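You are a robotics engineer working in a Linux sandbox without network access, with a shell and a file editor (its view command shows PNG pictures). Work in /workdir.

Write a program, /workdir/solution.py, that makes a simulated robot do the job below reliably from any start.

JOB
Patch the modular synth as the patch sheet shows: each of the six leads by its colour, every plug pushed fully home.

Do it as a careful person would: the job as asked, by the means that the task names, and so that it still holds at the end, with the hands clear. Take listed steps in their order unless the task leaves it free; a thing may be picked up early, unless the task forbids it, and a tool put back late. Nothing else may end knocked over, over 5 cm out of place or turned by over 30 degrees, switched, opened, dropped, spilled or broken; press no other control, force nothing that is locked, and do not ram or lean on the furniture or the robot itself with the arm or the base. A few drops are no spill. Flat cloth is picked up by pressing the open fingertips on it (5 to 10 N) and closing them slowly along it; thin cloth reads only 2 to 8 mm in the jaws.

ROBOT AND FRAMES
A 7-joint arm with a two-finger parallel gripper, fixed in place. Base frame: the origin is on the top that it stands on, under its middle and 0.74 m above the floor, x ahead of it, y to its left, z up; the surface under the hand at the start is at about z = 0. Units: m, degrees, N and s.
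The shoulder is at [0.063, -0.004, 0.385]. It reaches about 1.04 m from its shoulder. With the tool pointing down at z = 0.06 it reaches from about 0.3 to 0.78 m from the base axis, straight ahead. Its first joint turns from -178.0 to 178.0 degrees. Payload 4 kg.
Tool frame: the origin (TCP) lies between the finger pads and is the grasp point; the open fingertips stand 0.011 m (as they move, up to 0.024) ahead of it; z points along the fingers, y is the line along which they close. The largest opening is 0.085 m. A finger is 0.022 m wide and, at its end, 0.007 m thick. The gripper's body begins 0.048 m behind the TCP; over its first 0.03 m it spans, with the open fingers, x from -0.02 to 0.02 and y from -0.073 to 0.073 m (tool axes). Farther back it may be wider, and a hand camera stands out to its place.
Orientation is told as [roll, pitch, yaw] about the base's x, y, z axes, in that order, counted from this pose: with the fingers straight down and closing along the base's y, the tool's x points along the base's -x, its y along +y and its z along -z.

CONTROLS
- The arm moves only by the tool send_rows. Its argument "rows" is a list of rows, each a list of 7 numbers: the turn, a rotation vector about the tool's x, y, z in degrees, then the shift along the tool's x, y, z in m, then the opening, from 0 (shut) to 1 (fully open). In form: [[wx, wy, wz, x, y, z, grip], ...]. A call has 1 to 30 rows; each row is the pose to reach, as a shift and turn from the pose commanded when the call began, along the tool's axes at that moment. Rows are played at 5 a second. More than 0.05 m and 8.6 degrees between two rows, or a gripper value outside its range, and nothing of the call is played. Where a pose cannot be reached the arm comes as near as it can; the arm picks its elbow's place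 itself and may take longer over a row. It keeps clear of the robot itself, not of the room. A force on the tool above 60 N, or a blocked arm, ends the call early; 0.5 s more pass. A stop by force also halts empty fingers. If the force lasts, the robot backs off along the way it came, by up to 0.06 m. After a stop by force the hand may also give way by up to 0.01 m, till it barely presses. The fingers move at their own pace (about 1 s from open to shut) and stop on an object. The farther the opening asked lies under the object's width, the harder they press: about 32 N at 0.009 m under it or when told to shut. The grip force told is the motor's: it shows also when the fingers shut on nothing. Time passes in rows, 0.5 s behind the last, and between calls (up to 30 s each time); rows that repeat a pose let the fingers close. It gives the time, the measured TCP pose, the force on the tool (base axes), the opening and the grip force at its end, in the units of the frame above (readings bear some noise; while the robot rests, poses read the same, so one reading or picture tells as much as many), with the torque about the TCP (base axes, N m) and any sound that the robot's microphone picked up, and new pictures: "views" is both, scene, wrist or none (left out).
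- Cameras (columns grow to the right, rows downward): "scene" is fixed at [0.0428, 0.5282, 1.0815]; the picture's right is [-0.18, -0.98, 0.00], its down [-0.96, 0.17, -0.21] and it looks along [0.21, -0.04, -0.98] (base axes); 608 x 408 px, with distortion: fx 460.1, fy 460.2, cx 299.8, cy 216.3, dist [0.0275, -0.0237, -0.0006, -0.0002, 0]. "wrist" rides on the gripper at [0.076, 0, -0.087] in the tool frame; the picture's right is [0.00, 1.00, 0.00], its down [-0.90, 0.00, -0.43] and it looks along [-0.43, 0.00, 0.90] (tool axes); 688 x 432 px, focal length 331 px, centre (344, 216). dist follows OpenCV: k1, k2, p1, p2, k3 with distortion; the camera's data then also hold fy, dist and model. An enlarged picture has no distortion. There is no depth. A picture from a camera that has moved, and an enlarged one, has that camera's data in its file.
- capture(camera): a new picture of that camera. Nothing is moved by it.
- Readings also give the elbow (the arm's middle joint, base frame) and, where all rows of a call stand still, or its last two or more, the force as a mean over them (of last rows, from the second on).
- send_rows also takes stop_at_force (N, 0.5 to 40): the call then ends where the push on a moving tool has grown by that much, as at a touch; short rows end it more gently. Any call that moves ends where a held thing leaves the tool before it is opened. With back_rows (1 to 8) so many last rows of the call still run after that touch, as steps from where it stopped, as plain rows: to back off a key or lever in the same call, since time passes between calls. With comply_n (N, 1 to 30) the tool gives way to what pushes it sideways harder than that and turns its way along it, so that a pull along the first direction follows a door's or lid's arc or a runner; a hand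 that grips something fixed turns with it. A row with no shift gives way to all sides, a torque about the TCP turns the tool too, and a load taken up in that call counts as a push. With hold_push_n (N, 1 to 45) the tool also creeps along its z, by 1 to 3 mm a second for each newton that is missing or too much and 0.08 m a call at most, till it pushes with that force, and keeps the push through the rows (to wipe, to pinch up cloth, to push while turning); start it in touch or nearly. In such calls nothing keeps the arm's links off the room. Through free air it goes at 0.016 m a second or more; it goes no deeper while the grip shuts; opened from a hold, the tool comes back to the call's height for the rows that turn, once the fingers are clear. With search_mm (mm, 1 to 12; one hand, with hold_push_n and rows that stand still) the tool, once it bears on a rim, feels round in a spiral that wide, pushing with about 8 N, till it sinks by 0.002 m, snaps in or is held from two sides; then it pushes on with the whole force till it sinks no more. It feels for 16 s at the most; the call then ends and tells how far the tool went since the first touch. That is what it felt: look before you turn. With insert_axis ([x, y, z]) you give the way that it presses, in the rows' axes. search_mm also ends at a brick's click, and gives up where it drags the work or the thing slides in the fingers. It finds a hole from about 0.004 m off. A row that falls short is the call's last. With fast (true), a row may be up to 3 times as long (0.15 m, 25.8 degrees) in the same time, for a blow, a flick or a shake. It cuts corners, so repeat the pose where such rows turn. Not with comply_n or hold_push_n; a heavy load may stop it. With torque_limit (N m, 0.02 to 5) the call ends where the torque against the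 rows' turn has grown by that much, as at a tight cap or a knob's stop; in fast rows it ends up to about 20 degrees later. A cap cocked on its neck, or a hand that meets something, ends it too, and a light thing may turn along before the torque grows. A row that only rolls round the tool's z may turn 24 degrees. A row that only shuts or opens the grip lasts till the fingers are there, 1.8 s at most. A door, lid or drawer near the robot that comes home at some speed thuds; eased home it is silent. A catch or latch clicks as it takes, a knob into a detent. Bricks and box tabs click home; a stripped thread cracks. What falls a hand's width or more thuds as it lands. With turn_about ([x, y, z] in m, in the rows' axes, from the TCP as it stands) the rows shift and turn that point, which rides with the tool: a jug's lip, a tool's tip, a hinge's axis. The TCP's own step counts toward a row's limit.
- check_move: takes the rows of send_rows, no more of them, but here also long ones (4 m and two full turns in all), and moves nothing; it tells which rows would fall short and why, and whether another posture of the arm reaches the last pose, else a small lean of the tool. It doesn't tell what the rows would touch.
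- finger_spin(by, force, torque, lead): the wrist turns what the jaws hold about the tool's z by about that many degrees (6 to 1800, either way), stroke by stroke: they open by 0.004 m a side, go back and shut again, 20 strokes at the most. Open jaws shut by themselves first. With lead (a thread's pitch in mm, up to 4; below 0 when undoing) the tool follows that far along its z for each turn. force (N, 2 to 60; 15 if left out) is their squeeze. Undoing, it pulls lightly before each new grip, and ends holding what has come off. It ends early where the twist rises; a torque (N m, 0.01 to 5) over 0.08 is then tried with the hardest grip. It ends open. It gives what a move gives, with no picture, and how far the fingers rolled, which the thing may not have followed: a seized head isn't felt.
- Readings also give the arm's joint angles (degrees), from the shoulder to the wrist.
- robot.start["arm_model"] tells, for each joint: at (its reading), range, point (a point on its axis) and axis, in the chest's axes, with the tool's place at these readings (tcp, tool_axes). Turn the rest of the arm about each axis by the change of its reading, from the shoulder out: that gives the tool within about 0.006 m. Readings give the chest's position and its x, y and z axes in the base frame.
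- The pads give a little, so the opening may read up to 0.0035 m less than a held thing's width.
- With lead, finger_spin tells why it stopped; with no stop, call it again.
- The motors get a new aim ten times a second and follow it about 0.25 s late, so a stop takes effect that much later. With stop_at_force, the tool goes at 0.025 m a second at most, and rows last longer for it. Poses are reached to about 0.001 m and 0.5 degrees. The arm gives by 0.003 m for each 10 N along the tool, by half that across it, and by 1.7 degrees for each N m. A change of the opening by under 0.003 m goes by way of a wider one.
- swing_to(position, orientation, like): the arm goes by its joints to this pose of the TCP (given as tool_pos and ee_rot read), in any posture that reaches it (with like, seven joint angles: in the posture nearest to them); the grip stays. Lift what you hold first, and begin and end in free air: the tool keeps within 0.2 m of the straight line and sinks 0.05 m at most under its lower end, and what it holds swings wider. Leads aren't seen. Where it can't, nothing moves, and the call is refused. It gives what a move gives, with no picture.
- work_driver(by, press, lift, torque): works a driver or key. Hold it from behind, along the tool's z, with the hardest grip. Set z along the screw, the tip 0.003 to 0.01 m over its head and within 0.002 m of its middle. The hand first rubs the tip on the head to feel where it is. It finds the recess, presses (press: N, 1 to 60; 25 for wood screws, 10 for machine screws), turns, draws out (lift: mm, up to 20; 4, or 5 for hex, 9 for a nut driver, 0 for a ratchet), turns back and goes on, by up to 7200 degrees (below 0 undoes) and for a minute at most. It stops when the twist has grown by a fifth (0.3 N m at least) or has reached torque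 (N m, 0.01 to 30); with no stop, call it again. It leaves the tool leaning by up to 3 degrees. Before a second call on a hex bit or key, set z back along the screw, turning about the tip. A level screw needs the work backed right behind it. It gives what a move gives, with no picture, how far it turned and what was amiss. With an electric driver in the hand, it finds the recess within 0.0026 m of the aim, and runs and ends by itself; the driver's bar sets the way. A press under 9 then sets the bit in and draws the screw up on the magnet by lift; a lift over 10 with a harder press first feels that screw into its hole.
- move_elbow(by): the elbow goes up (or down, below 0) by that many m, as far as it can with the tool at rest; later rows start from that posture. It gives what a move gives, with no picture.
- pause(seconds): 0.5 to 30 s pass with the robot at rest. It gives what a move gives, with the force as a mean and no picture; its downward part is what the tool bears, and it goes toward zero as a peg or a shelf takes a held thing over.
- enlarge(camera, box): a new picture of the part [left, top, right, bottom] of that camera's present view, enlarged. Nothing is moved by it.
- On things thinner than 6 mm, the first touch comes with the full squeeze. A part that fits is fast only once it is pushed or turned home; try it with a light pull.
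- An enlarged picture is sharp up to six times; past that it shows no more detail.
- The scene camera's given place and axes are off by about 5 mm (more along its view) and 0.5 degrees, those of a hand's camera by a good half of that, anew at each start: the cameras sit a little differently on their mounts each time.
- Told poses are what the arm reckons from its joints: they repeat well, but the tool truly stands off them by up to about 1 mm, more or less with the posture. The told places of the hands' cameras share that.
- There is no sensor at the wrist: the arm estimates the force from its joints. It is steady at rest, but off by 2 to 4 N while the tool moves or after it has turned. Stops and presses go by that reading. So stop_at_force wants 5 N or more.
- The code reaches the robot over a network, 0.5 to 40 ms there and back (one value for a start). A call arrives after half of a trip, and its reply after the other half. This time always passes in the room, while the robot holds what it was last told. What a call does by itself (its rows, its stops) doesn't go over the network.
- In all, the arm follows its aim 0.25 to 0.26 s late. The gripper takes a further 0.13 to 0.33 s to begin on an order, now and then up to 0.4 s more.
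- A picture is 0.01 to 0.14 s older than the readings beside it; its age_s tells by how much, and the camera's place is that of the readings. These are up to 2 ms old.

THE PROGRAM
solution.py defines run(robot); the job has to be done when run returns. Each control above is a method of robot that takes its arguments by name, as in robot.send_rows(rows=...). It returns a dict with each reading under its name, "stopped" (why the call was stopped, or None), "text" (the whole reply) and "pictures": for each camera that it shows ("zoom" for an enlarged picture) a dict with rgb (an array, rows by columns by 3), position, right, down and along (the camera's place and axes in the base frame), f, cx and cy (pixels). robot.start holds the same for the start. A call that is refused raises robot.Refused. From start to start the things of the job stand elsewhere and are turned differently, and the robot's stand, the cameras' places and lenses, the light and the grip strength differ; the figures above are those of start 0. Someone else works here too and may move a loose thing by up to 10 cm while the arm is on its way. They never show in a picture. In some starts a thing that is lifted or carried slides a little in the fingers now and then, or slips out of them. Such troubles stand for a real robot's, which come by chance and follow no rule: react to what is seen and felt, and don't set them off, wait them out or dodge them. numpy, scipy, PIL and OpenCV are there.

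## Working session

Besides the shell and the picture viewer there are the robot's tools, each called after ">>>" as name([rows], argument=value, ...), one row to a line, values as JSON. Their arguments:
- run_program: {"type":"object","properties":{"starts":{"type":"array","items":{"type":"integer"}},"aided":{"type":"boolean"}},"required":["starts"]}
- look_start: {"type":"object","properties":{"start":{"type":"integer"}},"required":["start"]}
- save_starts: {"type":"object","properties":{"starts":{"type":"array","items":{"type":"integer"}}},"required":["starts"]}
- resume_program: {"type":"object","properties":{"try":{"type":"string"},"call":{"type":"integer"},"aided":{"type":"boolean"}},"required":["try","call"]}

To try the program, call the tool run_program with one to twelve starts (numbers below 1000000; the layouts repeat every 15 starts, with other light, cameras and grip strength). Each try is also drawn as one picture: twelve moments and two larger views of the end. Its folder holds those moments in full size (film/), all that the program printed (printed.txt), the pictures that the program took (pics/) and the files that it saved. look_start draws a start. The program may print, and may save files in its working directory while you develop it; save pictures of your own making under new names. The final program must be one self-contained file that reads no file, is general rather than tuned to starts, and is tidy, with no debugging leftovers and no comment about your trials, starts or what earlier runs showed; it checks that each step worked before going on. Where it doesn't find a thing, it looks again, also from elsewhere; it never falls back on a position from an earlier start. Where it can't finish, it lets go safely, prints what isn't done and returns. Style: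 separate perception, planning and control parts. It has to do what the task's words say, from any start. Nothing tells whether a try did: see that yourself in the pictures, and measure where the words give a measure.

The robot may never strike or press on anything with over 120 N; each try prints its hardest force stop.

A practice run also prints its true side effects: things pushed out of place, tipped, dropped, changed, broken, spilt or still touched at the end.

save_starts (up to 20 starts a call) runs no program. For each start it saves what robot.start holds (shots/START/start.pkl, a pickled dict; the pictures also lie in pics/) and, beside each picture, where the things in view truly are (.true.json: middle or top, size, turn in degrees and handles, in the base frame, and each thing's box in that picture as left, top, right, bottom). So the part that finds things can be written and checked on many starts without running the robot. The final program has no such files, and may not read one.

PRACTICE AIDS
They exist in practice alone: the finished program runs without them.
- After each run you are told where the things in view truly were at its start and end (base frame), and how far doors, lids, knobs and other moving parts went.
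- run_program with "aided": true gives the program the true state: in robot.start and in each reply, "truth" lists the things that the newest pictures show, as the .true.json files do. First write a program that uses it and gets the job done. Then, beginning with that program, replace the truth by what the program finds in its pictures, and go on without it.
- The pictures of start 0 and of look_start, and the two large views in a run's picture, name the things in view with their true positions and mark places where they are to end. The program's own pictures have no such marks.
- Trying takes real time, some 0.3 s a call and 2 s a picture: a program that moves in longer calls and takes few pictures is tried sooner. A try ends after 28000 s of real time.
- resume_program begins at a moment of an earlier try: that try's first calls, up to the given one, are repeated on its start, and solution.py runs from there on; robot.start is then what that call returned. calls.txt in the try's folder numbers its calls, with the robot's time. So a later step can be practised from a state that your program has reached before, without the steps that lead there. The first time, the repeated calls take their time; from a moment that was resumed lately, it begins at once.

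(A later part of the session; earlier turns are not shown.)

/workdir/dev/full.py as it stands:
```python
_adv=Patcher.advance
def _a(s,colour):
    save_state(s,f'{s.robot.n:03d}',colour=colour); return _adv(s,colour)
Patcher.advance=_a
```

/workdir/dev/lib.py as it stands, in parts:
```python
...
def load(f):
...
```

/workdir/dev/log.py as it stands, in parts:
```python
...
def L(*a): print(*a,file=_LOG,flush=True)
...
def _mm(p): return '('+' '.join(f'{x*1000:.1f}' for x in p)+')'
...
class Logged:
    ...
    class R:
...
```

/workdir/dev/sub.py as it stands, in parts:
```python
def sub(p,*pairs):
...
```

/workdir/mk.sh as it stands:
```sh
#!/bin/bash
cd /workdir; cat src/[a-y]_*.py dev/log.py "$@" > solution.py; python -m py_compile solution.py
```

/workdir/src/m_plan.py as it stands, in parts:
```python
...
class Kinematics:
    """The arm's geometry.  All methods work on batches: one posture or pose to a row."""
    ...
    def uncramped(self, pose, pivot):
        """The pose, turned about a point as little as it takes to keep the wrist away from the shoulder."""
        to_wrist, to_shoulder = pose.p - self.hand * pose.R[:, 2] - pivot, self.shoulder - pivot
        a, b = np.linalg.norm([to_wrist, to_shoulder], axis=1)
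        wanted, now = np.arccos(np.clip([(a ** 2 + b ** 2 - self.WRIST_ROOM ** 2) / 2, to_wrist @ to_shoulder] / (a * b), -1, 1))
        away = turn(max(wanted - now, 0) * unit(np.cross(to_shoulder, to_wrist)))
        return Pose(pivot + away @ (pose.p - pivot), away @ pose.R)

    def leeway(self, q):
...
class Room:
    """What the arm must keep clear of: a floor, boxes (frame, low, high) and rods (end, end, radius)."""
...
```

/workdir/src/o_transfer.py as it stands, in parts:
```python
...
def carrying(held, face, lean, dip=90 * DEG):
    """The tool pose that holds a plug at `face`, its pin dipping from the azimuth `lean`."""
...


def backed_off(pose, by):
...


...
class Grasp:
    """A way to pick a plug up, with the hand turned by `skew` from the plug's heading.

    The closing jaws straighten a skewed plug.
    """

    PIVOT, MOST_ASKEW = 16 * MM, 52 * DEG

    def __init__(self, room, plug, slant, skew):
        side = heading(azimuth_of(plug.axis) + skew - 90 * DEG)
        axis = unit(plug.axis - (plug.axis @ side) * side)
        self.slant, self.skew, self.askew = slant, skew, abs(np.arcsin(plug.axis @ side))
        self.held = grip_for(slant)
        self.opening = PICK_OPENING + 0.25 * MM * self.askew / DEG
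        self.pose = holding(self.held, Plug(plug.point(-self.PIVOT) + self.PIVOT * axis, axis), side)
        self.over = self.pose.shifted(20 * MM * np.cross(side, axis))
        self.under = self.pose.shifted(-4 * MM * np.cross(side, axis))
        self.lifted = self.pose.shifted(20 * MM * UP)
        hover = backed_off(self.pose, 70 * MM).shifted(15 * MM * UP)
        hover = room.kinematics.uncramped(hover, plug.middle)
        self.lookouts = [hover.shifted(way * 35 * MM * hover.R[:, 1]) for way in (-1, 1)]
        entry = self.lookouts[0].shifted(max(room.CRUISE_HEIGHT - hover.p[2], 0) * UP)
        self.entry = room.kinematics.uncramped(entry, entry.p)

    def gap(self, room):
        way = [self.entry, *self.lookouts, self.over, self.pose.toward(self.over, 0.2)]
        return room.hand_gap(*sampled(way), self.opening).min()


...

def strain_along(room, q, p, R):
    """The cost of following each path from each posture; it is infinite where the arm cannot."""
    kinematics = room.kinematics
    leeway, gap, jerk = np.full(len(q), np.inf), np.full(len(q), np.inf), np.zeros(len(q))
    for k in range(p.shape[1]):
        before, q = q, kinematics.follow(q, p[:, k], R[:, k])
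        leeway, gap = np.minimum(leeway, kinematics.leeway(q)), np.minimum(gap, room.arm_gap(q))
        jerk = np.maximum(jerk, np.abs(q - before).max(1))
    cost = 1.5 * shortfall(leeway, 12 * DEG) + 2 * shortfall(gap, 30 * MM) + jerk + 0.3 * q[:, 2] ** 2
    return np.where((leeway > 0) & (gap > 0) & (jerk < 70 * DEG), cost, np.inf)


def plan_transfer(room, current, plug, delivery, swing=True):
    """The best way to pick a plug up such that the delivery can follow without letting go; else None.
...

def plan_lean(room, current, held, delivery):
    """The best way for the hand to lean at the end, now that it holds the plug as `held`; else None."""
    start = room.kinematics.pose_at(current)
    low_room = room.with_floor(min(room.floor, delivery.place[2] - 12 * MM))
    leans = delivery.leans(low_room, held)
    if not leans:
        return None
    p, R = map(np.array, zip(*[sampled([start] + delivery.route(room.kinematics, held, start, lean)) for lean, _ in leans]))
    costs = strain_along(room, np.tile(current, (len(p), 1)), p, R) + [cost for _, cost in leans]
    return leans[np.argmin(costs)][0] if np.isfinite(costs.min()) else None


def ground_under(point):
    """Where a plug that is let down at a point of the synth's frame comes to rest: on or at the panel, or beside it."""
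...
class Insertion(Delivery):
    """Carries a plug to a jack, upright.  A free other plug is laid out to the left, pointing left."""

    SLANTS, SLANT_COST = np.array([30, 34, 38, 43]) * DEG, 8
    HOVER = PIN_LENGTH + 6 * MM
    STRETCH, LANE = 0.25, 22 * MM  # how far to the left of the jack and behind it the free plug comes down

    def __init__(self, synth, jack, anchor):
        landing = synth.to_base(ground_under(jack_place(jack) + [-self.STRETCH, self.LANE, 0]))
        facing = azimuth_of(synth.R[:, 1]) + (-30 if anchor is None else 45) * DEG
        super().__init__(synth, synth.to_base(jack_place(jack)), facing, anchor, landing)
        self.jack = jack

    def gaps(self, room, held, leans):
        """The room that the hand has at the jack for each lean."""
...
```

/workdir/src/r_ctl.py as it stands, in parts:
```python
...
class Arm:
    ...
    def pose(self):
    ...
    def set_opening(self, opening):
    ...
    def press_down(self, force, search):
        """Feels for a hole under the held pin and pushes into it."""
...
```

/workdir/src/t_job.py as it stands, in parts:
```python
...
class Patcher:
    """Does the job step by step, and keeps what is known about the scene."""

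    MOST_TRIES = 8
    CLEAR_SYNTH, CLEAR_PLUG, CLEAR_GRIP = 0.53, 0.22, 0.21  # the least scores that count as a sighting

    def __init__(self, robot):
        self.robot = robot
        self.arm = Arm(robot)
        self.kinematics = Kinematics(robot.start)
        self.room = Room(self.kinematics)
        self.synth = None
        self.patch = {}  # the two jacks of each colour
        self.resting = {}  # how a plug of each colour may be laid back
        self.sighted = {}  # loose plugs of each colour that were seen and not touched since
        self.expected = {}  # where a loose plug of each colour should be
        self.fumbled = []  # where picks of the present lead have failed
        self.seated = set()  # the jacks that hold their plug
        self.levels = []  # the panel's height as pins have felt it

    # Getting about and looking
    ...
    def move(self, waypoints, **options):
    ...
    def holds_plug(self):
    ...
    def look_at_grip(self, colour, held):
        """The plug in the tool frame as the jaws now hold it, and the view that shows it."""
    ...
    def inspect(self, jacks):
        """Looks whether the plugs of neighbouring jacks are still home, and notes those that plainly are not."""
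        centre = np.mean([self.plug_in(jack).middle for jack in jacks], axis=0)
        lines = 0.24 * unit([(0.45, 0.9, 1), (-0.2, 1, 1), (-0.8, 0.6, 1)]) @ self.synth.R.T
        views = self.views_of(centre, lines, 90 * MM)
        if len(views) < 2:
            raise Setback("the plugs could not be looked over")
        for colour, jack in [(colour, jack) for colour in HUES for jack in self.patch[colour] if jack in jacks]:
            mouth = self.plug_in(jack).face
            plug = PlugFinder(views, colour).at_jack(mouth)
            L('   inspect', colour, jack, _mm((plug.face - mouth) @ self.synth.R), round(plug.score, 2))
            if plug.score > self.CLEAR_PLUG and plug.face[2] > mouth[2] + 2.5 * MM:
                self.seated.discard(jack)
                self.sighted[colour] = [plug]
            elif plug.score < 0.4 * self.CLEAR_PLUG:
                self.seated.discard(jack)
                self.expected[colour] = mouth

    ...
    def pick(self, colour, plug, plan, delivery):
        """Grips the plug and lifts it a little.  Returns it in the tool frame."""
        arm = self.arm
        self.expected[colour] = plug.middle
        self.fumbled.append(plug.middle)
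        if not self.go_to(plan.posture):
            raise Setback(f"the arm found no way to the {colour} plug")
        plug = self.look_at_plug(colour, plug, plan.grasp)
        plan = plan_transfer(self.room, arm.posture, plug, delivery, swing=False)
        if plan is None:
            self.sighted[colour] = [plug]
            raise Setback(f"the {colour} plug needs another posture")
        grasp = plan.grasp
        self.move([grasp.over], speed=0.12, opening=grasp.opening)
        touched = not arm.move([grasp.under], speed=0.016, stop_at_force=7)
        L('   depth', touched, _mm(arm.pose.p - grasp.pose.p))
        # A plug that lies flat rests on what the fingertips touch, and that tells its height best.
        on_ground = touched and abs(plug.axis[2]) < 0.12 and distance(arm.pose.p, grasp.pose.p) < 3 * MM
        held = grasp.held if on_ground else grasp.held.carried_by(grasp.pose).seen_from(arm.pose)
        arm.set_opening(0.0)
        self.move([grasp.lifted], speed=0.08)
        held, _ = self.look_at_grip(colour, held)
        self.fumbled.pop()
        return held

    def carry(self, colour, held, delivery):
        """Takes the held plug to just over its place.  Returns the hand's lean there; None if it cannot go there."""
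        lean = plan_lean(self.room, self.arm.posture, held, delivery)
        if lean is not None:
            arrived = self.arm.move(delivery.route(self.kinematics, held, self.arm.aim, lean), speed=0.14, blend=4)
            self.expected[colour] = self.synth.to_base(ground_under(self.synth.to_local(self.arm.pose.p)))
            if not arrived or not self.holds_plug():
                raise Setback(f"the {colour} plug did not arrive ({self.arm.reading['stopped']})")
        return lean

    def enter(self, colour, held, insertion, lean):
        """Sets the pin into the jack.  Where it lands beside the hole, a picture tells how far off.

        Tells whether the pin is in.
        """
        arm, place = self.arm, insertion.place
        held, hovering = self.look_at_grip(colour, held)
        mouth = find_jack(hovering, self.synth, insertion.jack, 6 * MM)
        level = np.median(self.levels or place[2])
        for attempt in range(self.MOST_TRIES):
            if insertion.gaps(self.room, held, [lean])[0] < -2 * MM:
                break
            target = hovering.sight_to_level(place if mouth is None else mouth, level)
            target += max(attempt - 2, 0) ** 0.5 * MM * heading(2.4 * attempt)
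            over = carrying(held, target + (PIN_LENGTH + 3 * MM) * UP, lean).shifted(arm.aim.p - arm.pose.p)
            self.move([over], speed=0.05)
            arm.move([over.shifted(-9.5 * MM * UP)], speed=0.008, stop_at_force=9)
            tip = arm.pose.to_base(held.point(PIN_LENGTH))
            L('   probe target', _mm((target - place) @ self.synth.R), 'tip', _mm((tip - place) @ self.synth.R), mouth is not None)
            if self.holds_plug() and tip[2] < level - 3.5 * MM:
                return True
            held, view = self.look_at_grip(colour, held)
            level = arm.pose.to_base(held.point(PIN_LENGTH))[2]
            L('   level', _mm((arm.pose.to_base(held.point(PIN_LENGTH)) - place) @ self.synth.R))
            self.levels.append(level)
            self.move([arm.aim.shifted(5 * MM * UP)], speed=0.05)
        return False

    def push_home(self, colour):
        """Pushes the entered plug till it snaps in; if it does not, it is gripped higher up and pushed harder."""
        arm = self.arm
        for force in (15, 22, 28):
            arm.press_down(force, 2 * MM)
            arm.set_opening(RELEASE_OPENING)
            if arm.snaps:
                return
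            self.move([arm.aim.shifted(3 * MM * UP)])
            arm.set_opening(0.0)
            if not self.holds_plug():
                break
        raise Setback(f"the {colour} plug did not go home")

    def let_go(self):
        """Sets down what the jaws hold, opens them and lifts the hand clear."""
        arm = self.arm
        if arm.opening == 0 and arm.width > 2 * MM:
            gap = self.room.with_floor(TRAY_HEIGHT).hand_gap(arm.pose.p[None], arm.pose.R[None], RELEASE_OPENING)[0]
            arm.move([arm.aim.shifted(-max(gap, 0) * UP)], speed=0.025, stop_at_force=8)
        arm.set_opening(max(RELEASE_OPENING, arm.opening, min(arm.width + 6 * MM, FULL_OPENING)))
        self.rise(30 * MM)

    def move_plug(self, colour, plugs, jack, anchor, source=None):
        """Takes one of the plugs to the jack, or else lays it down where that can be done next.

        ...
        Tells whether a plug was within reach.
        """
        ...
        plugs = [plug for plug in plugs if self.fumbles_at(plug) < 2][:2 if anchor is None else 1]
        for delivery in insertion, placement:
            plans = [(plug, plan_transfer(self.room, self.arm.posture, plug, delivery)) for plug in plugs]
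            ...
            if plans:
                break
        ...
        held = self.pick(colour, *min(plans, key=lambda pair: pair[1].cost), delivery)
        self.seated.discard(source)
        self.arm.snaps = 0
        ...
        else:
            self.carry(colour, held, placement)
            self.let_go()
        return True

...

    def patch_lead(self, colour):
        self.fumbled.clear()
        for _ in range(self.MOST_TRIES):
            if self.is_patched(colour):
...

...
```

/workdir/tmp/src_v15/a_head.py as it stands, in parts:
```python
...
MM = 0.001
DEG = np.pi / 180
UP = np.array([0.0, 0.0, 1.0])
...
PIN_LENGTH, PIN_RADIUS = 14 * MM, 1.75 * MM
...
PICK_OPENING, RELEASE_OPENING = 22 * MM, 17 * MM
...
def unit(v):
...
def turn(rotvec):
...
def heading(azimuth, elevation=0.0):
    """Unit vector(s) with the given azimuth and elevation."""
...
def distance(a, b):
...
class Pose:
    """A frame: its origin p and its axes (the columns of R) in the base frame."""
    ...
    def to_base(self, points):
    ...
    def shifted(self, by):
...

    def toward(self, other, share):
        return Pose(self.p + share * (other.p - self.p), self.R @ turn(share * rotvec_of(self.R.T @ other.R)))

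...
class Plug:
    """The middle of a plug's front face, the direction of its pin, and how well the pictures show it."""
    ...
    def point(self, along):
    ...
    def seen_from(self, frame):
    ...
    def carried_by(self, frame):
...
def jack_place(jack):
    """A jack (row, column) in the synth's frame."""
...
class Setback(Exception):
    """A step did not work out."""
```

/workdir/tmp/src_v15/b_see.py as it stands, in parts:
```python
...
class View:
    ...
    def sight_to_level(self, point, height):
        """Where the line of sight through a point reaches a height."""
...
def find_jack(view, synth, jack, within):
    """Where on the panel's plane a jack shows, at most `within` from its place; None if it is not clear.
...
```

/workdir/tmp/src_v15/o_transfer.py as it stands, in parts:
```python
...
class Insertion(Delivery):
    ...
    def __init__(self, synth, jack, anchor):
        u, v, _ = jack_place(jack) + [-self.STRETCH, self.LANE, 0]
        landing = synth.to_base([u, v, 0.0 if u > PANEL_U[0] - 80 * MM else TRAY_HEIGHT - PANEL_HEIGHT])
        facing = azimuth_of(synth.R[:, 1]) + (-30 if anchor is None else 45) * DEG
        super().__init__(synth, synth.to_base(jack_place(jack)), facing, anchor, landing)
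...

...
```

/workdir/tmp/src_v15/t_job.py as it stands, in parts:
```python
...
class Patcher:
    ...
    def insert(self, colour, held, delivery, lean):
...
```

```bash
cd /workdir && python - <<'E'
import sys; sys.path.insert(0,'/workdir/dev')
from sub import sub
s=open('src/t_job.py').read()
sub('t_job.py',
(s[s.index("    def enter("):s.index("    def let_go(")],'''    def enter(self, colour, held, insertion, lean):
        """Sets the pin into the jack and presses it down.  Tells whether it went in.

        Where the pin lands beside the hole, the touch tells the panel's height, and with that the picture tells
        where the hole is.
        """
        arm, place = self.arm, insertion.place
        held, hovering = self.look_at_grip(colour, held)
        mouth, level = find_jack(hovering, self.synth, insertion.jack, 6 * MM), self.level

        def height():
            return arm.pose.to_base(held.point(PIN_LENGTH))[2] - place[2]

        for attempt in range(self.MOST_TRIES):
            if insertion.gaps(self.room, held, [lean])[0] < -2 * MM:
                break
            target = hovering.sight_to_level(place if mouth is None else mouth, place[2] + level)
            target += 0.8 * MM * max(attempt - 1, 0) ** 0.5 * heading(137 * DEG * attempt)
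            over = carrying(held, target + (PIN_LENGTH + 4.5 * MM) * UP, lean).shifted(arm.aim.p - arm.pose.p)
            self.move([over], speed=0.05)
            arm.move([over.shifted(-11 * MM * UP)], speed=0.008, stop_at_force=9)
            L('   probe target', _mm((target - place) @ self.synth.R), 'tip', _mm((arm.pose.to_base(held.point(PIN_LENGTH)) - place) @ self.synth.R), mouth is not None)
            if self.holds_plug() and height() < level - 2 * MM:
                arm.press_down(self.PUSHES[0], 2 * MM)
                if arm.snaps or height() < -6 * MM:
                    self.level = (self.level + level) / 2
                    return True
            held, _ = self.look_at_grip(colour, held)
            level = np.clip(height(), -2 * MM, 2.5 * MM)
            L('   level', _mm((arm.pose.to_base(held.point(PIN_LENGTH)) - place) @ self.synth.R))
            self.move([arm.aim.shifted((level + 5 * MM - min(height(), level)) * UP)], speed=0.05)
        return False

    def push_home(self, colour):
        """Lets go of the entered plug once it has snapped in; till then it is gripped higher up and pushed harder."""
        arm = self.arm
        arm.set_opening(RELEASE_OPENING)
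        for force in self.PUSHES[1:]:
            if not arm.snaps:
                self.move([arm.aim.shifted(3 * MM * UP)])
                arm.set_opening(0.0)
                if self.holds_plug():
                    arm.press_down(force, 2 * MM)
                arm.set_opening(RELEASE_OPENING)
        if not arm.snaps:
            raise Setback(f"the {colour} plug did not go home")

'''),
("        self.levels = []  # the panel's height as pins have felt it\n","        self.level = 0.0  # how much higher than measured the pins have felt the panel\n"),
("        self.fumbled = []  # where picks of the present lead have failed\n","        self.fumbled = []  # where picks of the present lead have failed\n        self.layings = 0  # how often its plugs were laid down anew\n"),
("    MOST_TRIES = 8\n","    MOST_TRIES = 8\n    PUSHES = (15, 22, 28)  # newtons\n"),
('''        touched = not arm.move([grasp.under], speed=0.016, stop_at_force=7)
        L('   depth', touched, _mm(arm.pose.p - grasp.pose.p))
        # A plug that lies flat rests on what the fingertips touch, and that tells its height best.
        on_ground = touched and abs(plug.axis[2]) < 0.12 and distance(arm.pose.p, grasp.pose.p) < 3 * MM
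        held = grasp.held if on_ground else grasp.held.carried_by(grasp.pose).seen_from(arm.pose)
''','''        arm.move([grasp.under], speed=0.016, stop_at_force=7)
        L('   depth', _mm(arm.pose.p - grasp.pose.p))
        # The flatter a plug lies, the more surely it rests on what the fingertips now touch.
        held = grasp.held.carried_by(arm.pose.toward(grasp.pose, min(2 * abs(plug.axis[2]), 1))).seen_from(arm.pose)
'''),
("        held, _ = self.look_at_grip(colour, held)\n        self.fumbled.pop()\n        return held\n","        return self.look_at_grip(colour, held)[0]\n"),
('''        if lean is not None:
            arrived =''','''        if lean is not None:
            self.fumbled.clear()
            arrived ='''),
("mouth[2] + 2.5 * MM","mouth[2] + 3.5 * MM"),
(s[s.index("        for delivery in insertion, placement:"):s.index("        self.seated.discard(source)")],'''        reluctance = (6 if anchor is None else 3) + 2 * self.layings
        choice = choose_transfer(self.room, self.arm.posture, plugs, [(insertion, 0), (placement, reluctance)])
        if choice is None:
            return False
        plug, plan, delivery = choice
        held = self.pick(colour, plug, plan, delivery)
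'''),
('''            self.carry(colour, held, placement)
''','''            self.layings += 1
            self.carry(colour, held, placement)
'''),
('''    def patch_lead(self, colour):
        self.fumbled.clear()
''','''    def patch_lead(self, colour):
        self.fumbled, self.layings = [], 0
'''))
sub('o_transfer.py',
('''        hover = backed_off(self.pose, 70 * MM).shifted(15 * MM * UP)
        hover = room.kinematics.uncramped(hover, plug.middle)
''','''        # The pictures are taken with a steeper hand, which keeps it off the cable.
        hover = backed_off(self.pose, 75 * MM).shifted(10 * MM * UP)
        hover = hover.turned(-max(self.STEEP + np.arcsin(hover.R[2, 2]), 0) * np.sign(hover.R[2, 0]) * side, plug.middle)
        hover = room.kinematics.uncramped(hover, plug.middle)
'''),
("PIVOT, MOST_ASKEW = 16 * MM, 52 * DEG","PIVOT, MOST_ASKEW, STEEP = 16 * MM, 42 * DEG, 55 * DEG"),
("self.slant, self.skew, self.askew = slant, skew, abs(np.arcsin(plug.axis @ side))","self.askew = abs(np.arcsin(plug.axis @ side))"),
('''def strain_along(room, q, p, R):
    """The cost of following each path from each posture; it is infinite where the arm cannot."""
''','''def strain_along(room, q, p, R, slack=0.0):
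    """The cost of following each path from each posture; it is infinite where the arm cannot.

    `slack` is the share of the safety margins that may be used up.
    """
'''),
("np.where((leeway > 0) & (gap > 0) & (jerk","np.where((leeway > -slack * 2.5 * DEG) & (gap > -slack * 8 * MM) & (jerk"),
("np.tile(current, (len(p), 1)), p, R) + [cost","np.tile(current, (len(p), 1)), p, R, slack=1.0) + [cost"),
('''def plan_lean(''','''def choose_transfer(room, current, plugs, deliveries):
    """The cheapest (plug, transfer, delivery), else None; each delivery comes with a cost of its own."""
    least, choice = np.inf, None
    for (delivery, extra), plug in itertools.product(deliveries, plugs):
        plan = plan_transfer(room, current, plug, delivery) if extra < least else None
        if plan and plan.cost + extra < least:
            least, choice = plan.cost + extra, (plug, plan, delivery)
    return choice


def plan_lean('''),
('''        landing = synth.to_base(ground_under(jack_place(jack) + [-self.STRETCH, self.LANE, 0]))
''','''        u, v, _ = jack_place(jack) + [-self.STRETCH, self.LANE, 0]
        landing = synth.to_base(ground_under([u, v + 0.7 * min(u + 0.14, 0)]))
'''),
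('''A free other plug is laid out to the left, pointing left."""''','''
    A free other plug is laid out to the left, and the farther it gets from the synth, the more toward the front.
    """'''))
sub('o_transfer.py',('''upright.  
    A free''','''upright.

    A free'''))
sub('a_head.py',('''    def toward(self''','''    def turned(self, rotvec, pivot):
        return Pose(pivot + turn(rotvec) @ (self.p - pivot), turn(rotvec) @ self.R)

    def toward(self'''))
sub('m_plan.py',('''        away = turn(max(wanted - now, 0) * unit(np.cross(to_shoulder, to_wrist)))
        return Pose(pivot + away @ (pose.p - pivot), away @ pose.R)
''','''        return pose.turned(max(wanted - now, 0) * unit(np.cross(to_shoulder, to_wrist)), pivot)
'''))
E
cd dev; cat > t_g.py <<'E'
from lib import *
st=pickle.load(open('../shots/0/start.pkl','rb')); room=Room(Kinematics(st))
for sl,dip in ((30,0),(80,0),(120,0),(140,0),(30,90),(30,30)):
    g=Grasp(room,Plug(np.array([.7,0,.01]),heading(0,-dip*DEG)),sl*DEG,0)
    print(sl,dip,g.pose.R[:,2],g.lookouts[0].R[:,2],g.lookouts[0].p-g.pose.p,g.pose.R[:,0])
E
python t_g.py
```

```text
30 0 [ 0.866  0.    -0.5  ] [ 0.5736  0.     -0.8192] [-0.0302  0.035   0.0774] [0.5   0.    0.866]
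80 0 [ 0.1736  0.     -0.9848] [ 0.1736  0.     -0.9848] [-0.013   0.035   0.0839] [0.9848 0.     0.1736]
120 0 [-0.5   -0.    -0.866] [-0.5   -0.    -0.866] [0.0375 0.035  0.075 ] [ 0.866  0.    -0.5  ]
140 0 [-0.766  -0.     -0.6428] [-0.5736 -0.     -0.8192] [0.035  0.035  0.0756] [ 0.6428  0.     -0.766 ]
30 90 [-0.5   -0.    -0.866] [-0.5   -0.    -0.866] [0.0375 0.035  0.075 ] [ 0.866  0.    -0.5  ]
30 30 [ 0.5    0.    -0.866] [ 0.5    0.    -0.866] [-0.0375  0.035   0.075 ] [0.866 0.    0.5  ]
```

```bash
cd /workdir && cat >> dev/log.py <<'E'
_gi=Grasp.__init__
def _g(s,room,plug,slant,skew):
    _gi(s,room,plug,slant,skew); s.slant,s.skew=slant,skew
Grasp.__init__=_g
E
sed -i "s|m=re.search(r'c(\[\\\\d.\]+) slant(\\\\d+) skew(-?\\\\d+)',s); T=f'T{m\[1\]}/{m\[2\]}/{m\[3\]}' if m else ''|m=re.search(r'c([\\\\d.]+) slant(\\\\d+) skew(-?\\\\d+)',s); T=''; cur+=f' T{m[1]}/{m[2]}/{m[3]}' if m else ''|" dev/brief.py && grep -n "slant" dev/brief.py; ./mk.sh dev/full.py
```

```text
17:            m=re.search(r'c([\d.]+) slant(\d+) skew(-?\d+)',s); T=''; cur+=f' T{m[1]}/{m[2]}/{m[3]}' if m else ''
```

>>> run_program(starts=[107,109,112,113,115,118,117,119], aided=true)

```text
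start 107: the program ran to its end; ended at 618 s after 354 calls; force stops 0; side effects: none; picture: runs/018_start107/film.png
truly, at the start (base frame, m): yellow patch lead middle [0.297, 0.437, 0.012]; yellow patch plug middle [0.165, 0.453, 0.014], turned -97.0 degrees; yellow patch plug middle [0.429, 0.42, 0.014], turned -97.0 degrees; green patch lead middle [0.302, 0.476, 0.012]; green patch plug middle [0.17, 0.493, 0.014], turned -97.0 degrees; green patch plug middle [0.434, 0.46, 0.014], turned -97.0 degrees; red patch lead middle [0.307, 0.516, 0.012]; red patch plug middle [0.175, 0.532, 0.014], turned -97.0 degrees; red patch plug middle [0.439, 0.499, 0.014], turned -97.0 degrees; blue patch lead middle [0.312, 0.556, 0.012]; blue patch plug middle [0.18, 0.572, 0.014], turned -97.0 degrees; blue patch plug middle [0.444, 0.539, 0.014], turned -97.0 degrees; orange patch lead middle [0.317, 0.595, 0.012]; orange patch plug middle [0.185, 0.612, 0.014], turned -97.0 degrees; orange patch plug middle [0.449, 0.579, 0.014], turned -97.0 degrees; purple patch lead middle [0.322, 0.635, 0.012]
truly, at the end (base frame, m): yellow patch lead middle [0.262, 0.244, 0.114]; yellow patch plug middle [0.288, 0.249, 0.064], turned -158.0 degrees; yellow patch plug middle [0.238, 0.295, 0.064], turned -52.0 degrees; green patch lead middle [0.256, 0.235, 0.131]; green patch plug middle [0.243, 0.268, 0.064], turned 157.0 degrees; green patch plug middle [0.3, 0.194, 0.064], turned -97.0 degrees; red patch lead middle [0.26, 0.175, 0.126]; red patch plug middle [0.255, 0.213, 0.064], turned 146.0 degrees; red patch plug middle [0.312, 0.139, 0.064], turned -52.0 degrees; blue patch lead middle [0.265, 0.155, 0.096]; blue patch plug middle [0.261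, 0.185, 0.064], turned 163.0 degrees; blue patch plug middle [0.318, 0.111, 0.064], turned -53.0 degrees; orange patch lead middle [0.277, 0.09, 0.129]; orange patch plug middle [0.278, 0.103, 0.064], turned 160.0 degrees; orange patch plug middle [0.323, 0.084, 0.064], turned -95.0 degrees; purple patch lead middle [0.28, 0.105, 0.127]
All six leads are patched.

start 109: the program ran to its end; ended at 664 s after 376 calls; force stops 0; side effects: none; picture: runs/018_start109/film.png
truly, at the start (base frame, m): yellow patch lead middle [0.304, 0.386, 0.012]; yellow patch plug middle [0.171, 0.388, 0.014], turned -91.0 degrees; yellow patch plug middle [0.437, 0.385, 0.014], turned -91.0 degrees; green patch lead middle [0.304, 0.426, 0.012]; green patch plug middle [0.171, 0.428, 0.014], turned -91.0 degrees; green patch plug middle [0.437, 0.425, 0.014], turned -91.0 degrees; red patch lead middle [0.305, 0.466, 0.012]; red patch plug middle [0.172, 0.468, 0.014], turned -91.0 degrees; red patch plug middle [0.438, 0.465, 0.014], turned -91.0 degrees; blue patch lead middle [0.305, 0.506, 0.012]; blue patch plug middle [0.172, 0.508, 0.014], turned -91.0 degrees; blue patch plug middle [0.438, 0.505, 0.014], turned -91.0 degrees; orange patch lead middle [0.306, 0.546, 0.012]; orange patch plug middle [0.173, 0.548, 0.014], turned -91.0 degrees; orange patch plug middle [0.439, 0.545, 0.014], turned -91.0 degrees; purple patch lead middle [0.306, 0.586, 0.012]
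truly, at the end (base frame, m): yellow patch lead middle [0.272, 0.22, 0.121]; yellow patch plug middle [0.309, 0.215, 0.064], turned 173.0 degrees; yellow patch plug middle [0.269, 0.27, 0.064], turned -60.0 degrees; green patch lead middle [0.269, 0.206, 0.128]; green patch plug middle [0.269, 0.242, 0.064], turned 144.0 degrees; green patch plug middle [0.31, 0.158, 0.064], turned -92.0 degrees; red patch lead middle [0.27, 0.148, 0.127]; red patch plug middle [0.27, 0.186, 0.064], turned 132.0 degrees; red patch plug middle [0.31, 0.102, 0.064], turned -61.0 degrees; blue patch lead middle [0.27, 0.127, 0.093]; blue patch plug middle [0.27, 0.158, 0.064], turned 150.0 degrees; blue patch plug middle [0.311, 0.075, 0.064], turned -64.0 degrees; orange patch lead middle [0.267, 0.06, 0.13]; orange patch plug middle [0.271, 0.074, 0.064], turned 155.0 degrees; orange patch plug middle [0.311, 0.046, 0.064], turned -105.0 degrees; purple patch lead middle [0.274, 0.075, 0.128]
All six leads are patched.

start 112: the program ran to its end; ended at 730 s after 423 calls; force stops 0; side effects: none; picture: runs/018_start112/film.png
truly, at the start (base frame, m): yellow patch lead middle [0.346, 0.41, 0.012]; yellow patch plug middle [0.213, 0.403, 0.014], turned -87.0 degrees; yellow patch plug middle [0.479, 0.417, 0.014], turned -87.0 degrees; green patch lead middle [0.344, 0.45, 0.012]; green patch plug middle [0.211, 0.443, 0.014], turned -87.0 degrees; green patch plug middle [0.476, 0.457, 0.014], turned -87.0 degrees; red patch lead middle [0.342, 0.49, 0.012]; red patch plug middle [0.209, 0.483, 0.014], turned -87.0 degrees; red patch plug middle [0.474, 0.497, 0.014], turned -87.0 degrees; blue patch lead middle [0.339, 0.53, 0.012]; blue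 patch plug middle [0.207, 0.523, 0.014], turned -87.0 degrees; blue patch plug middle [0.472, 0.537, 0.014], turned -87.0 degrees; orange patch lead middle [0.337, 0.57, 0.012]; orange patch plug middle [0.205, 0.563, 0.014], turned -87.0 degrees; orange patch plug middle [0.47, 0.577, 0.014], turned -87.0 degrees; purple patch lead middle [0.335, 0.61, 0.012]
truly, at the end (base frame, m): yellow patch lead middle [0.248, 0.247, 0.12]; yellow patch plug middle [0.284, 0.24, 0.064], turned -171.0 degrees; yellow patch plug middle [0.246, 0.297, 0.064], turned -64.0 degrees; green patch lead middle [0.245, 0.234, 0.128]; green patch plug middle [0.283, 0.184, 0.064], turned -110.0 degrees; red patch lead middle [0.244, 0.175, 0.128]; red patch plug middle [0.244, 0.213, 0.064], turned 134.0 degrees; red patch plug middle [0.282, 0.128, 0.064], turned -64.0 degrees; blue patch lead middle [0.236, 0.134, 0.103]; blue patch plug middle [0.243, 0.185, 0.064], turned 147.0 degrees; blue patch plug middle [0.281, 0.1, 0.064], turned -63.0 degrees; orange patch lead middle [0.234, 0.087, 0.126]; orange patch plug middle [0.241, 0.101, 0.064], turned 145.0 degrees; orange patch plug middle [0.28, 0.072, 0.064], turned -107.0 degrees; purple patch lead middle [0.238, 0.104, 0.122]; purple patch plug middle [0.242, 0.157, 0.064], turned 144.0 degrees
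Trying again: the jaws do not hold the orange plug well.
All six leads are patched.

start 113: the program ran to its end; ended at 688 s after 394 calls; force stops 0; side effects: none; picture: runs/018_start113/film.png
truly, at the start (base frame, m): yellow patch lead middle [0.281, 0.43, 0.012]; yellow patch plug middle [0.149, 0.419, 0.014], turned -85.0 degrees; yellow patch plug middle [0.414, 0.441, 0.014], turned -85.0 degrees; green patch lead middle [0.278, 0.47, 0.012]; green patch plug middle [0.146, 0.459, 0.014], turned -85.0 degrees; green patch plug middle [0.411, 0.48, 0.014], turned -85.0 degrees; red patch lead middle [0.275, 0.51, 0.012]; red patch plug middle [0.142, 0.499, 0.014], turned -85.0 degrees; red patch plug middle [0.407, 0.52, 0.014], turned -85.0 degrees; blue patch lead middle [0.272, 0.55, 0.012]; blue patch plug middle [0.139, 0.539, 0.014], turned -85.0 degrees; blue patch plug middle [0.404, 0.56, 0.014], turned -85.0 degrees; orange patch lead middle [0.269, 0.589, 0.012]; orange patch plug middle [0.136, 0.579, 0.014], turned -85.0 degrees; orange patch plug middle [0.401, 0.6, 0.014], turned -85.0 degrees; purple patch lead middle [0.265, 0.629, 0.012]
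truly, at the end (base frame, m): yellow patch lead middle [0.236, 0.257, 0.118]; yellow patch plug middle [0.266, 0.255, 0.064], turned 171.0 degrees; yellow patch plug middle [0.226, 0.31, 0.064], turned -62.0 degrees; green patch lead middle [0.229, 0.245, 0.13]; green patch plug middle [0.226, 0.282, 0.064], turned 143.0 degrees; green patch plug middle [0.267, 0.198, 0.064], turned -92.0 degrees; red patch lead middle [0.224, 0.188, 0.125]; red patch plug middle [0.227, 0.226, 0.064], turned 125.0 degrees; red patch plug middle [0.267, 0.142, 0.064], turned -63.0 degrees; blue patch lead middle [0.223, 0.169, 0.101]; blue patch plug middle [0.227, 0.198, 0.064], turned 148.0 degrees; blue patch plug middle [0.268, 0.114, 0.064], turned -64.0 degrees; orange patch lead middle [0.224, 0.1, 0.13]; orange patch plug middle [0.228, 0.114, 0.064], turned 163.0 degrees; orange patch plug middle [0.268, 0.086, 0.064], turned -107.0 degrees; purple patch lead middle [0.23, 0.115, 0.128]
All six leads are patched.

start 115: the program ran to its end; ended at 643 s after 360 calls; force stops 0; side effects: none; picture: runs/018_start115/film.png
truly, at the start (base frame, m): yellow patch lead middle [0.314, 0.344, 0.012]; yellow patch plug middle [0.181, 0.337, 0.014], turned -87.0 degrees; yellow patch plug middle [0.447, 0.35, 0.014], turned -87.0 degrees; green patch lead middle [0.312, 0.384, 0.012]; green patch plug middle [0.179, 0.377, 0.014], turned -87.0 degrees; green patch plug middle [0.445, 0.39, 0.014], turned -87.0 degrees; red patch lead middle [0.31, 0.424, 0.012]; red patch plug middle [0.177, 0.417, 0.014], turned -87.0 degrees; red patch plug middle [0.443, 0.43, 0.014], turned -87.0 degrees; blue patch lead middle [0.308, 0.464, 0.012]; blue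 patch plug middle [0.175, 0.457, 0.014], turned -87.0 degrees; blue patch plug middle [0.441, 0.47, 0.014], turned -87.0 degrees; orange patch lead middle [0.306, 0.504, 0.012]; orange patch plug middle [0.173, 0.497, 0.014], turned -87.0 degrees; orange patch plug middle [0.439, 0.51, 0.014], turned -87.0 degrees; purple patch lead middle [0.304, 0.544, 0.012]
truly, at the end (base frame, m): yellow patch lead middle [0.285, 0.179, 0.115]; yellow patch plug middle [0.312, 0.176, 0.064], turned 167.0 degrees; yellow patch plug middle [0.275, 0.233, 0.064], turned -67.0 degrees; green patch lead middle [0.276, 0.17, 0.13]; green patch plug middle [0.273, 0.206, 0.064], turned 143.0 degrees; green patch plug middle [0.31, 0.12, 0.064], turned -112.0 degrees; red patch lead middle [0.267, 0.112, 0.126]; red patch plug middle [0.271, 0.15, 0.064], turned 125.0 degrees; red patch plug middle [0.308, 0.064, 0.064], turned -67.0 degrees; blue patch lead middle [0.265, 0.093, 0.095]; blue patch plug middle [0.27, 0.122, 0.064], turned 146.0 degrees; blue patch plug middle [0.306, 0.036, 0.064], turned -67.0 degrees; orange patch lead middle [0.261, 0.023, 0.128]; orange patch plug middle [0.266, 0.038, 0.064], turned 150.0 degrees; orange patch plug middle [0.305, 0.008, 0.064], turned -110.0 degrees; purple patch lead middle [0.268, 0.04, 0.126]
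All six leads are patched.

start 118: the program ran to its end; ended at 873 s after 512 calls; force stops 0; side effects: none; picture: runs/018_start118/film.png
truly, at the start (base frame, m): yellow patch lead middle [0.306, 0.433, 0.012]; yellow patch plug middle [0.173, 0.437, 0.014], turned -92.0 degrees; yellow patch plug middle [0.439, 0.429, 0.014], turned -92.0 degrees; green patch lead middle [0.307, 0.473, 0.012]; green patch plug middle [0.175, 0.477, 0.014], turned -92.0 degrees; green patch plug middle [0.44, 0.469, 0.014], turned -92.0 degrees; red patch lead middle [0.309, 0.514, 0.012]; red patch plug middle [0.176, 0.517, 0.014], turned -92.0 degrees; red patch plug middle [0.442, 0.509, 0.014], turned -92.0 degrees; blue patch lead middle [0.31, 0.553, 0.012]; blue patch plug middle [0.177, 0.557, 0.014], turned -92.0 degrees; blue patch plug middle [0.443, 0.549, 0.014], turned -92.0 degrees; orange patch lead middle [0.311, 0.593, 0.012]; orange patch plug middle [0.178, 0.597, 0.014], turned -92.0 degrees; orange patch plug middle [0.444, 0.589, 0.014], turned -92.0 degrees; purple patch lead middle [0.312, 0.633, 0.012]
truly, at the end (base frame, m): yellow patch lead middle [0.242, 0.299, 0.096]; yellow patch plug middle [0.269, 0.249, 0.064], turned 164.0 degrees; yellow patch plug middle [0.218, 0.296, 0.064], turned -125.0 degrees; green patch lead middle [0.23, 0.228, 0.125]; green patch plug middle [0.224, 0.269, 0.064], turned 157.0 degrees; green patch plug middle [0.28, 0.194, 0.064], turned -96.0 degrees; red patch lead middle [0.239, 0.177, 0.125]; red patch plug middle [0.235, 0.214, 0.064], turned 134.0 degrees; red patch plug middle [0.291, 0.14, 0.064], turned -50.0 degrees; blue patch lead middle [0.244, 0.156, 0.101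]; blue patch plug middle [0.241, 0.187, 0.064], turned 158.0 degrees; blue patch plug middle [0.297, 0.112, 0.064], turned -55.0 degrees; orange patch lead middle [0.257, 0.088, 0.129]; orange patch plug middle [0.258, 0.104, 0.064], turned 173.0 degrees; orange patch plug middle [0.303, 0.085, 0.064], turned -96.0 degrees; purple patch lead middle [0.259, 0.105, 0.127]
Trying again: a move was stopped (stopped in row 4: the held thing left the tool; the commanded pose is now the measured one).
Trying again: a move was stopped (stopped in row 3: the held thing left the tool; the commanded pose is now the measured one).
All six leads are patched.

start 117: the program ran to its end; ended at 753 s after 430 calls; force stops 0; side effects: none; picture: runs/018_start117/film.png
truly, at the start (base frame, m): yellow patch lead middle [0.313, 0.394, 0.012]; yellow patch plug middle [0.181, 0.38, 0.014], turned -84.0 degrees; yellow patch plug middle [0.446, 0.408, 0.014], turned -84.0 degrees; green patch lead middle [0.309, 0.434, 0.012]; green patch plug middle [0.177, 0.42, 0.014], turned -84.0 degrees; green patch plug middle [0.441, 0.448, 0.014], turned -84.0 degrees; red patch lead middle [0.305, 0.474, 0.012]; red patch plug middle [0.173, 0.46, 0.014], turned -84.0 degrees; red patch plug middle [0.437, 0.488, 0.014], turned -84.0 degrees; blue patch lead middle [0.3, 0.514, 0.012]; blue patch plug middle [0.168, 0.499, 0.014], turned -84.0 degrees; blue patch plug middle [0.433, 0.528, 0.014], turned -84.0 degrees; orange patch lead middle [0.296, 0.553, 0.012]; orange patch plug middle [0.164, 0.539, 0.014], turned -84.0 degrees; orange patch plug middle [0.428, 0.568, 0.014], turned -84.0 degrees; purple patch lead middle [0.292, 0.593, 0.012]
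truly, at the end (base frame, m): yellow patch lead middle [0.266, 0.218, 0.113]; yellow patch plug middle [0.292, 0.216, 0.064], turned 166.0 degrees; yellow patch plug middle [0.256, 0.274, 0.064], turned -67.0 degrees; green patch lead middle [0.257, 0.211, 0.131]; green patch plug middle [0.254, 0.247, 0.064], turned 145.0 degrees; green patch plug middle [0.29, 0.16, 0.064], turned -112.0 degrees; red patch lead middle [0.247, 0.153, 0.126]; red patch plug middle [0.251, 0.19, 0.064], turned 120.0 degrees; red patch plug middle [0.287, 0.104, 0.064], turned -67.0 degrees; blue patch lead middle [0.247, 0.132, 0.094]; blue patch plug middle [0.25, 0.163, 0.064], turned 144.0 degrees; blue patch plug middle [0.285, 0.077, 0.064], turned -70.0 degrees; orange patch lead middle [0.242, 0.064, 0.13]; orange patch plug middle [0.245, 0.079, 0.064], turned 161.0 degrees; orange patch plug middle [0.284, 0.048, 0.064], turned -113.0 degrees; purple patch lead middle [0.249, 0.08, 0.128]
All six leads are patched.

start 119: the program ran to its end; ended at 702 s after 400 calls; force stops 0; side effects: none; picture: runs/018_start119/film.png
truly, at the start (base frame, m): yellow patch lead middle [0.256, 0.397, 0.012]; yellow patch plug middle [0.124, 0.388, 0.014], turned -86.0 degrees; yellow patch plug middle [0.389, 0.405, 0.014], turned -87.0 degrees; green patch lead middle [0.254, 0.436, 0.012]; green patch plug middle [0.121, 0.428, 0.014], turned -86.0 degrees; green patch plug middle [0.387, 0.445, 0.014], turned -87.0 degrees; red patch lead middle [0.251, 0.476, 0.012]; red patch plug middle [0.119, 0.468, 0.014], turned -86.0 degrees; red patch plug middle [0.384, 0.484, 0.014], turned -87.0 degrees; blue patch lead middle [0.249, 0.516, 0.012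]; blue patch plug middle [0.116, 0.508, 0.014], turned -86.0 degrees; blue patch plug middle [0.382, 0.524, 0.014], turned -87.0 degrees; orange patch lead middle [0.247, 0.556, 0.012]; orange patch plug middle [0.114, 0.548, 0.014], turned -86.0 degrees; orange patch plug middle [0.379, 0.564, 0.014], turned -87.0 degrees; purple patch lead middle [0.244, 0.596, 0.012]
truly, at the end (base frame, m): yellow patch lead middle [0.243, 0.253, 0.117]; yellow patch plug middle [0.271, 0.249, 0.064], turned 168.0 degrees; yellow patch plug middle [0.235, 0.307, 0.064], turned -66.0 degrees; green patch lead middle [0.234, 0.242, 0.13]; green patch plug middle [0.233, 0.279, 0.064], turned 140.0 degrees; green patch plug middle [0.268, 0.193, 0.064], turned -96.0 degrees; red patch lead middle [0.225, 0.185, 0.126]; red patch plug middle [0.23, 0.223, 0.064], turned 134.0 degrees; red patch plug middle [0.265, 0.137, 0.064], turned -67.0 degrees; blue patch lead middle [0.224, 0.166, 0.092]; blue patch plug middle [0.228, 0.195, 0.064], turned 145.0 degrees; blue patch plug middle [0.263, 0.109, 0.064], turned -69.0 degrees; orange patch lead middle [0.219, 0.098, 0.13]; orange patch plug middle [0.223, 0.111, 0.064], turned 144.0 degrees; orange patch plug middle [0.261, 0.081, 0.064], turned -112.0 degrees; purple patch lead middle [0.226, 0.113, 0.128]
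All six leads are patched.
```

```bash
cd /workdir; python dev/brief.py $(cd runs; ls -d 018*) | cut -c1-220
```

```text
=== 018_start107

#45 T3.1/38/10 T1.8/80/10 orange (14 17 5) az171 dip2 s0.51  T1.0/30/10 h32,0,.28 h32,0,.47 P
#149 T3.3/30/30 T0.7/80/0 blue (-0 33 5) az151 dip-0 s0.56  T2.2/30/30 h30,4,.39 h31,3,.44 P
picks 12 inspect min score 0.25 max z 0.5
=== 018_start109

#148 T4.1/30/40 T0.2/80/0 blue (20 54 8) az135 dip14 s0.48  T0.2/80/0 h77,-0,.34
picks 13 inspect min score 0.25 max z 1.0
=== 018_start112

#46 T3.0/34/20 T0.9/90/0 orange (14 13 4) az170 dip1 s0.46  T1.7/30/20 SETBACK: the jaws do not hold the orange plug well
#70 T2.3/30/20 orange (11 10 5) az174 dip2 s0.49  T1.4/30/20 h33,2,.24 h33,2,.30 P
#121 Tnone T0.4/80/0 purple (65 51 6) az139 dip14 s0.43  T0.3/80/0 h76,0,.24
#194 T4.5/30/40 T0.2/80/0 blue (13 52 6) az140 dip12 s0.47  T0.1/80/0 h72,0,.30
#371 T1.4/30/0 yellow (-169 -71 -39) az180 dip5 s0.43  T1.1/30/0 h34,0,.26 h34,0,.34 P h35,0,.33 P
picks 15 inspect min score 0.2 max z 0.5
=== 018_start113

#46 Tnone T0.7/80/0 orange (27 56 4) az147 dip-0 s0.58  T0.5/80/0 h78,0,.32
#119 Tnone T0.4/80/0 purple (62 28 7) az146 dip19 s0.45  T0.4/80/0 h80,-0,.29
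#192 T3.8/34/30 T1.1/80/0 blue (-4 17 4) az162 dip1 s0.61  T2.3/30/30 h31,-0,.42 h31,-0,.36 P
picks 14 inspect min score 0.28 max z 0.5
=== 018_start115

#98 T2.6/30/40 purple (76 -51 -36) az210 dip34 s0.45  T2.1/30/40 h32,8,.25 h33,7,.31 P
#154 T3.2/30/30 T0.9/80/0 blue (-3 37 5) az152 dip1 s0.49  T2.2/30/30 h31,-2,.41 h30,-2,.33 P
picks 12 inspect min score 0.22 max z 0.0
=== 018_start117

#24 T1.0/30/0 orange (-301 160 -41) az100 dip1 s0.44  T0.7/30/0 h31,-0,.30 h32,-0,.25 P
#47 T4.5/38/30 T1.4/90/0 orange (17 47 4) az156 dip1 s0.40  T0.7/80/0 h79,0,.23
#70 T2.4/30/20 orange (23 23 5) az160 dip1 s0.39  T2.2/30/30 h32,3,.23 h31,2,.25 P
#124 Tnone T0.7/80/0 purple (95 32 6) az115 dip18 s0.35  T0.4/80/0 h77,-0,.26
#199 T4.1/30/40 T0.2/80/0 blue (8 52 6) az141 dip15 s0.45  T0.1/80/0 h74,-0,.27
#222 T2.3/30/20 blue (-5 22 4) az170 dip0 s0.44  T1.5/30/20 h31,-0,.37 h30,-0,.22 P h30,-0,.29 P
#360 T1.8/30/0 yellow (-143 185 -40) az99 dip1 s0.43  T1.5/30/0 h30,0,.24 h31,0,.27 P
picks 15 inspect min score 0.17 max z -0.5
=== 018_start118

#23 T0.9/30/0 orange (-241 282 -41) az77 dip1 s0.54  T0.5/30/0 h31,1,.31 h32,0,.25 P
#45 Tnone T1.6/100/0 orange (17 18 4) az167 dip-0 s0.44  T0.6/80/0 h78,0,.26
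#120 T3.8/30/40 T0.4/80/0 purple (58 14 8) az153 dip17 s0.39  T0.3/80/0 h79,-0,.22
#195 T4.0/30/40 T0.3/80/0 blue (18 45 7) az138 dip15 s0.50  T0.2/80/0 h80,0,.28
#380 T1.8/30/10 yellow (-156 -55 -46) az166 dip16 s0.45  T1.7/30/10 !#398  in row 4: the held thing left the tool; the commanded pose is now the measured one SETBACK: a move was stopped (stopped in row 4: the held thing 
#400 T1.9/30/10 yellow (-155 -55 -49) az170 dip4 s0.48  T1.5/30/10 !#418  in row 3: the held thing left the tool; the commanded pose is now the measured one SETBACK: a move was stopped (stopped in row 3: the held thing l
#420 T1.3/30/-80 yellow (-0 0 9) az346 dip85 s0.45  T1.4/30/-170 !heard: pop h35,-0,.33 h35,0,.32 P
picks 18 inspect min score 0.23 max z 1.0
=== 018_start119

#47 T6.0/38/-40 T2.2/90/-30 orange (39 65 5) az135 dip-1 s0.47  T2.1/80/-30 h78,0,.28 !heard: thud
#122 T4.9/43/30 T1.3/100/0 purple (43 8 6) az177 dip12 s0.42  T0.4/80/0 h74,-0,.21
#195 T3.2/30/30 T0.6/80/0 blue (-4 23 4) az157 dip3 s0.50  T3.1/30/40 h35,0,.37 h37,0,.40 P
picks 14 inspect min score 0.23 max z -0.5
```

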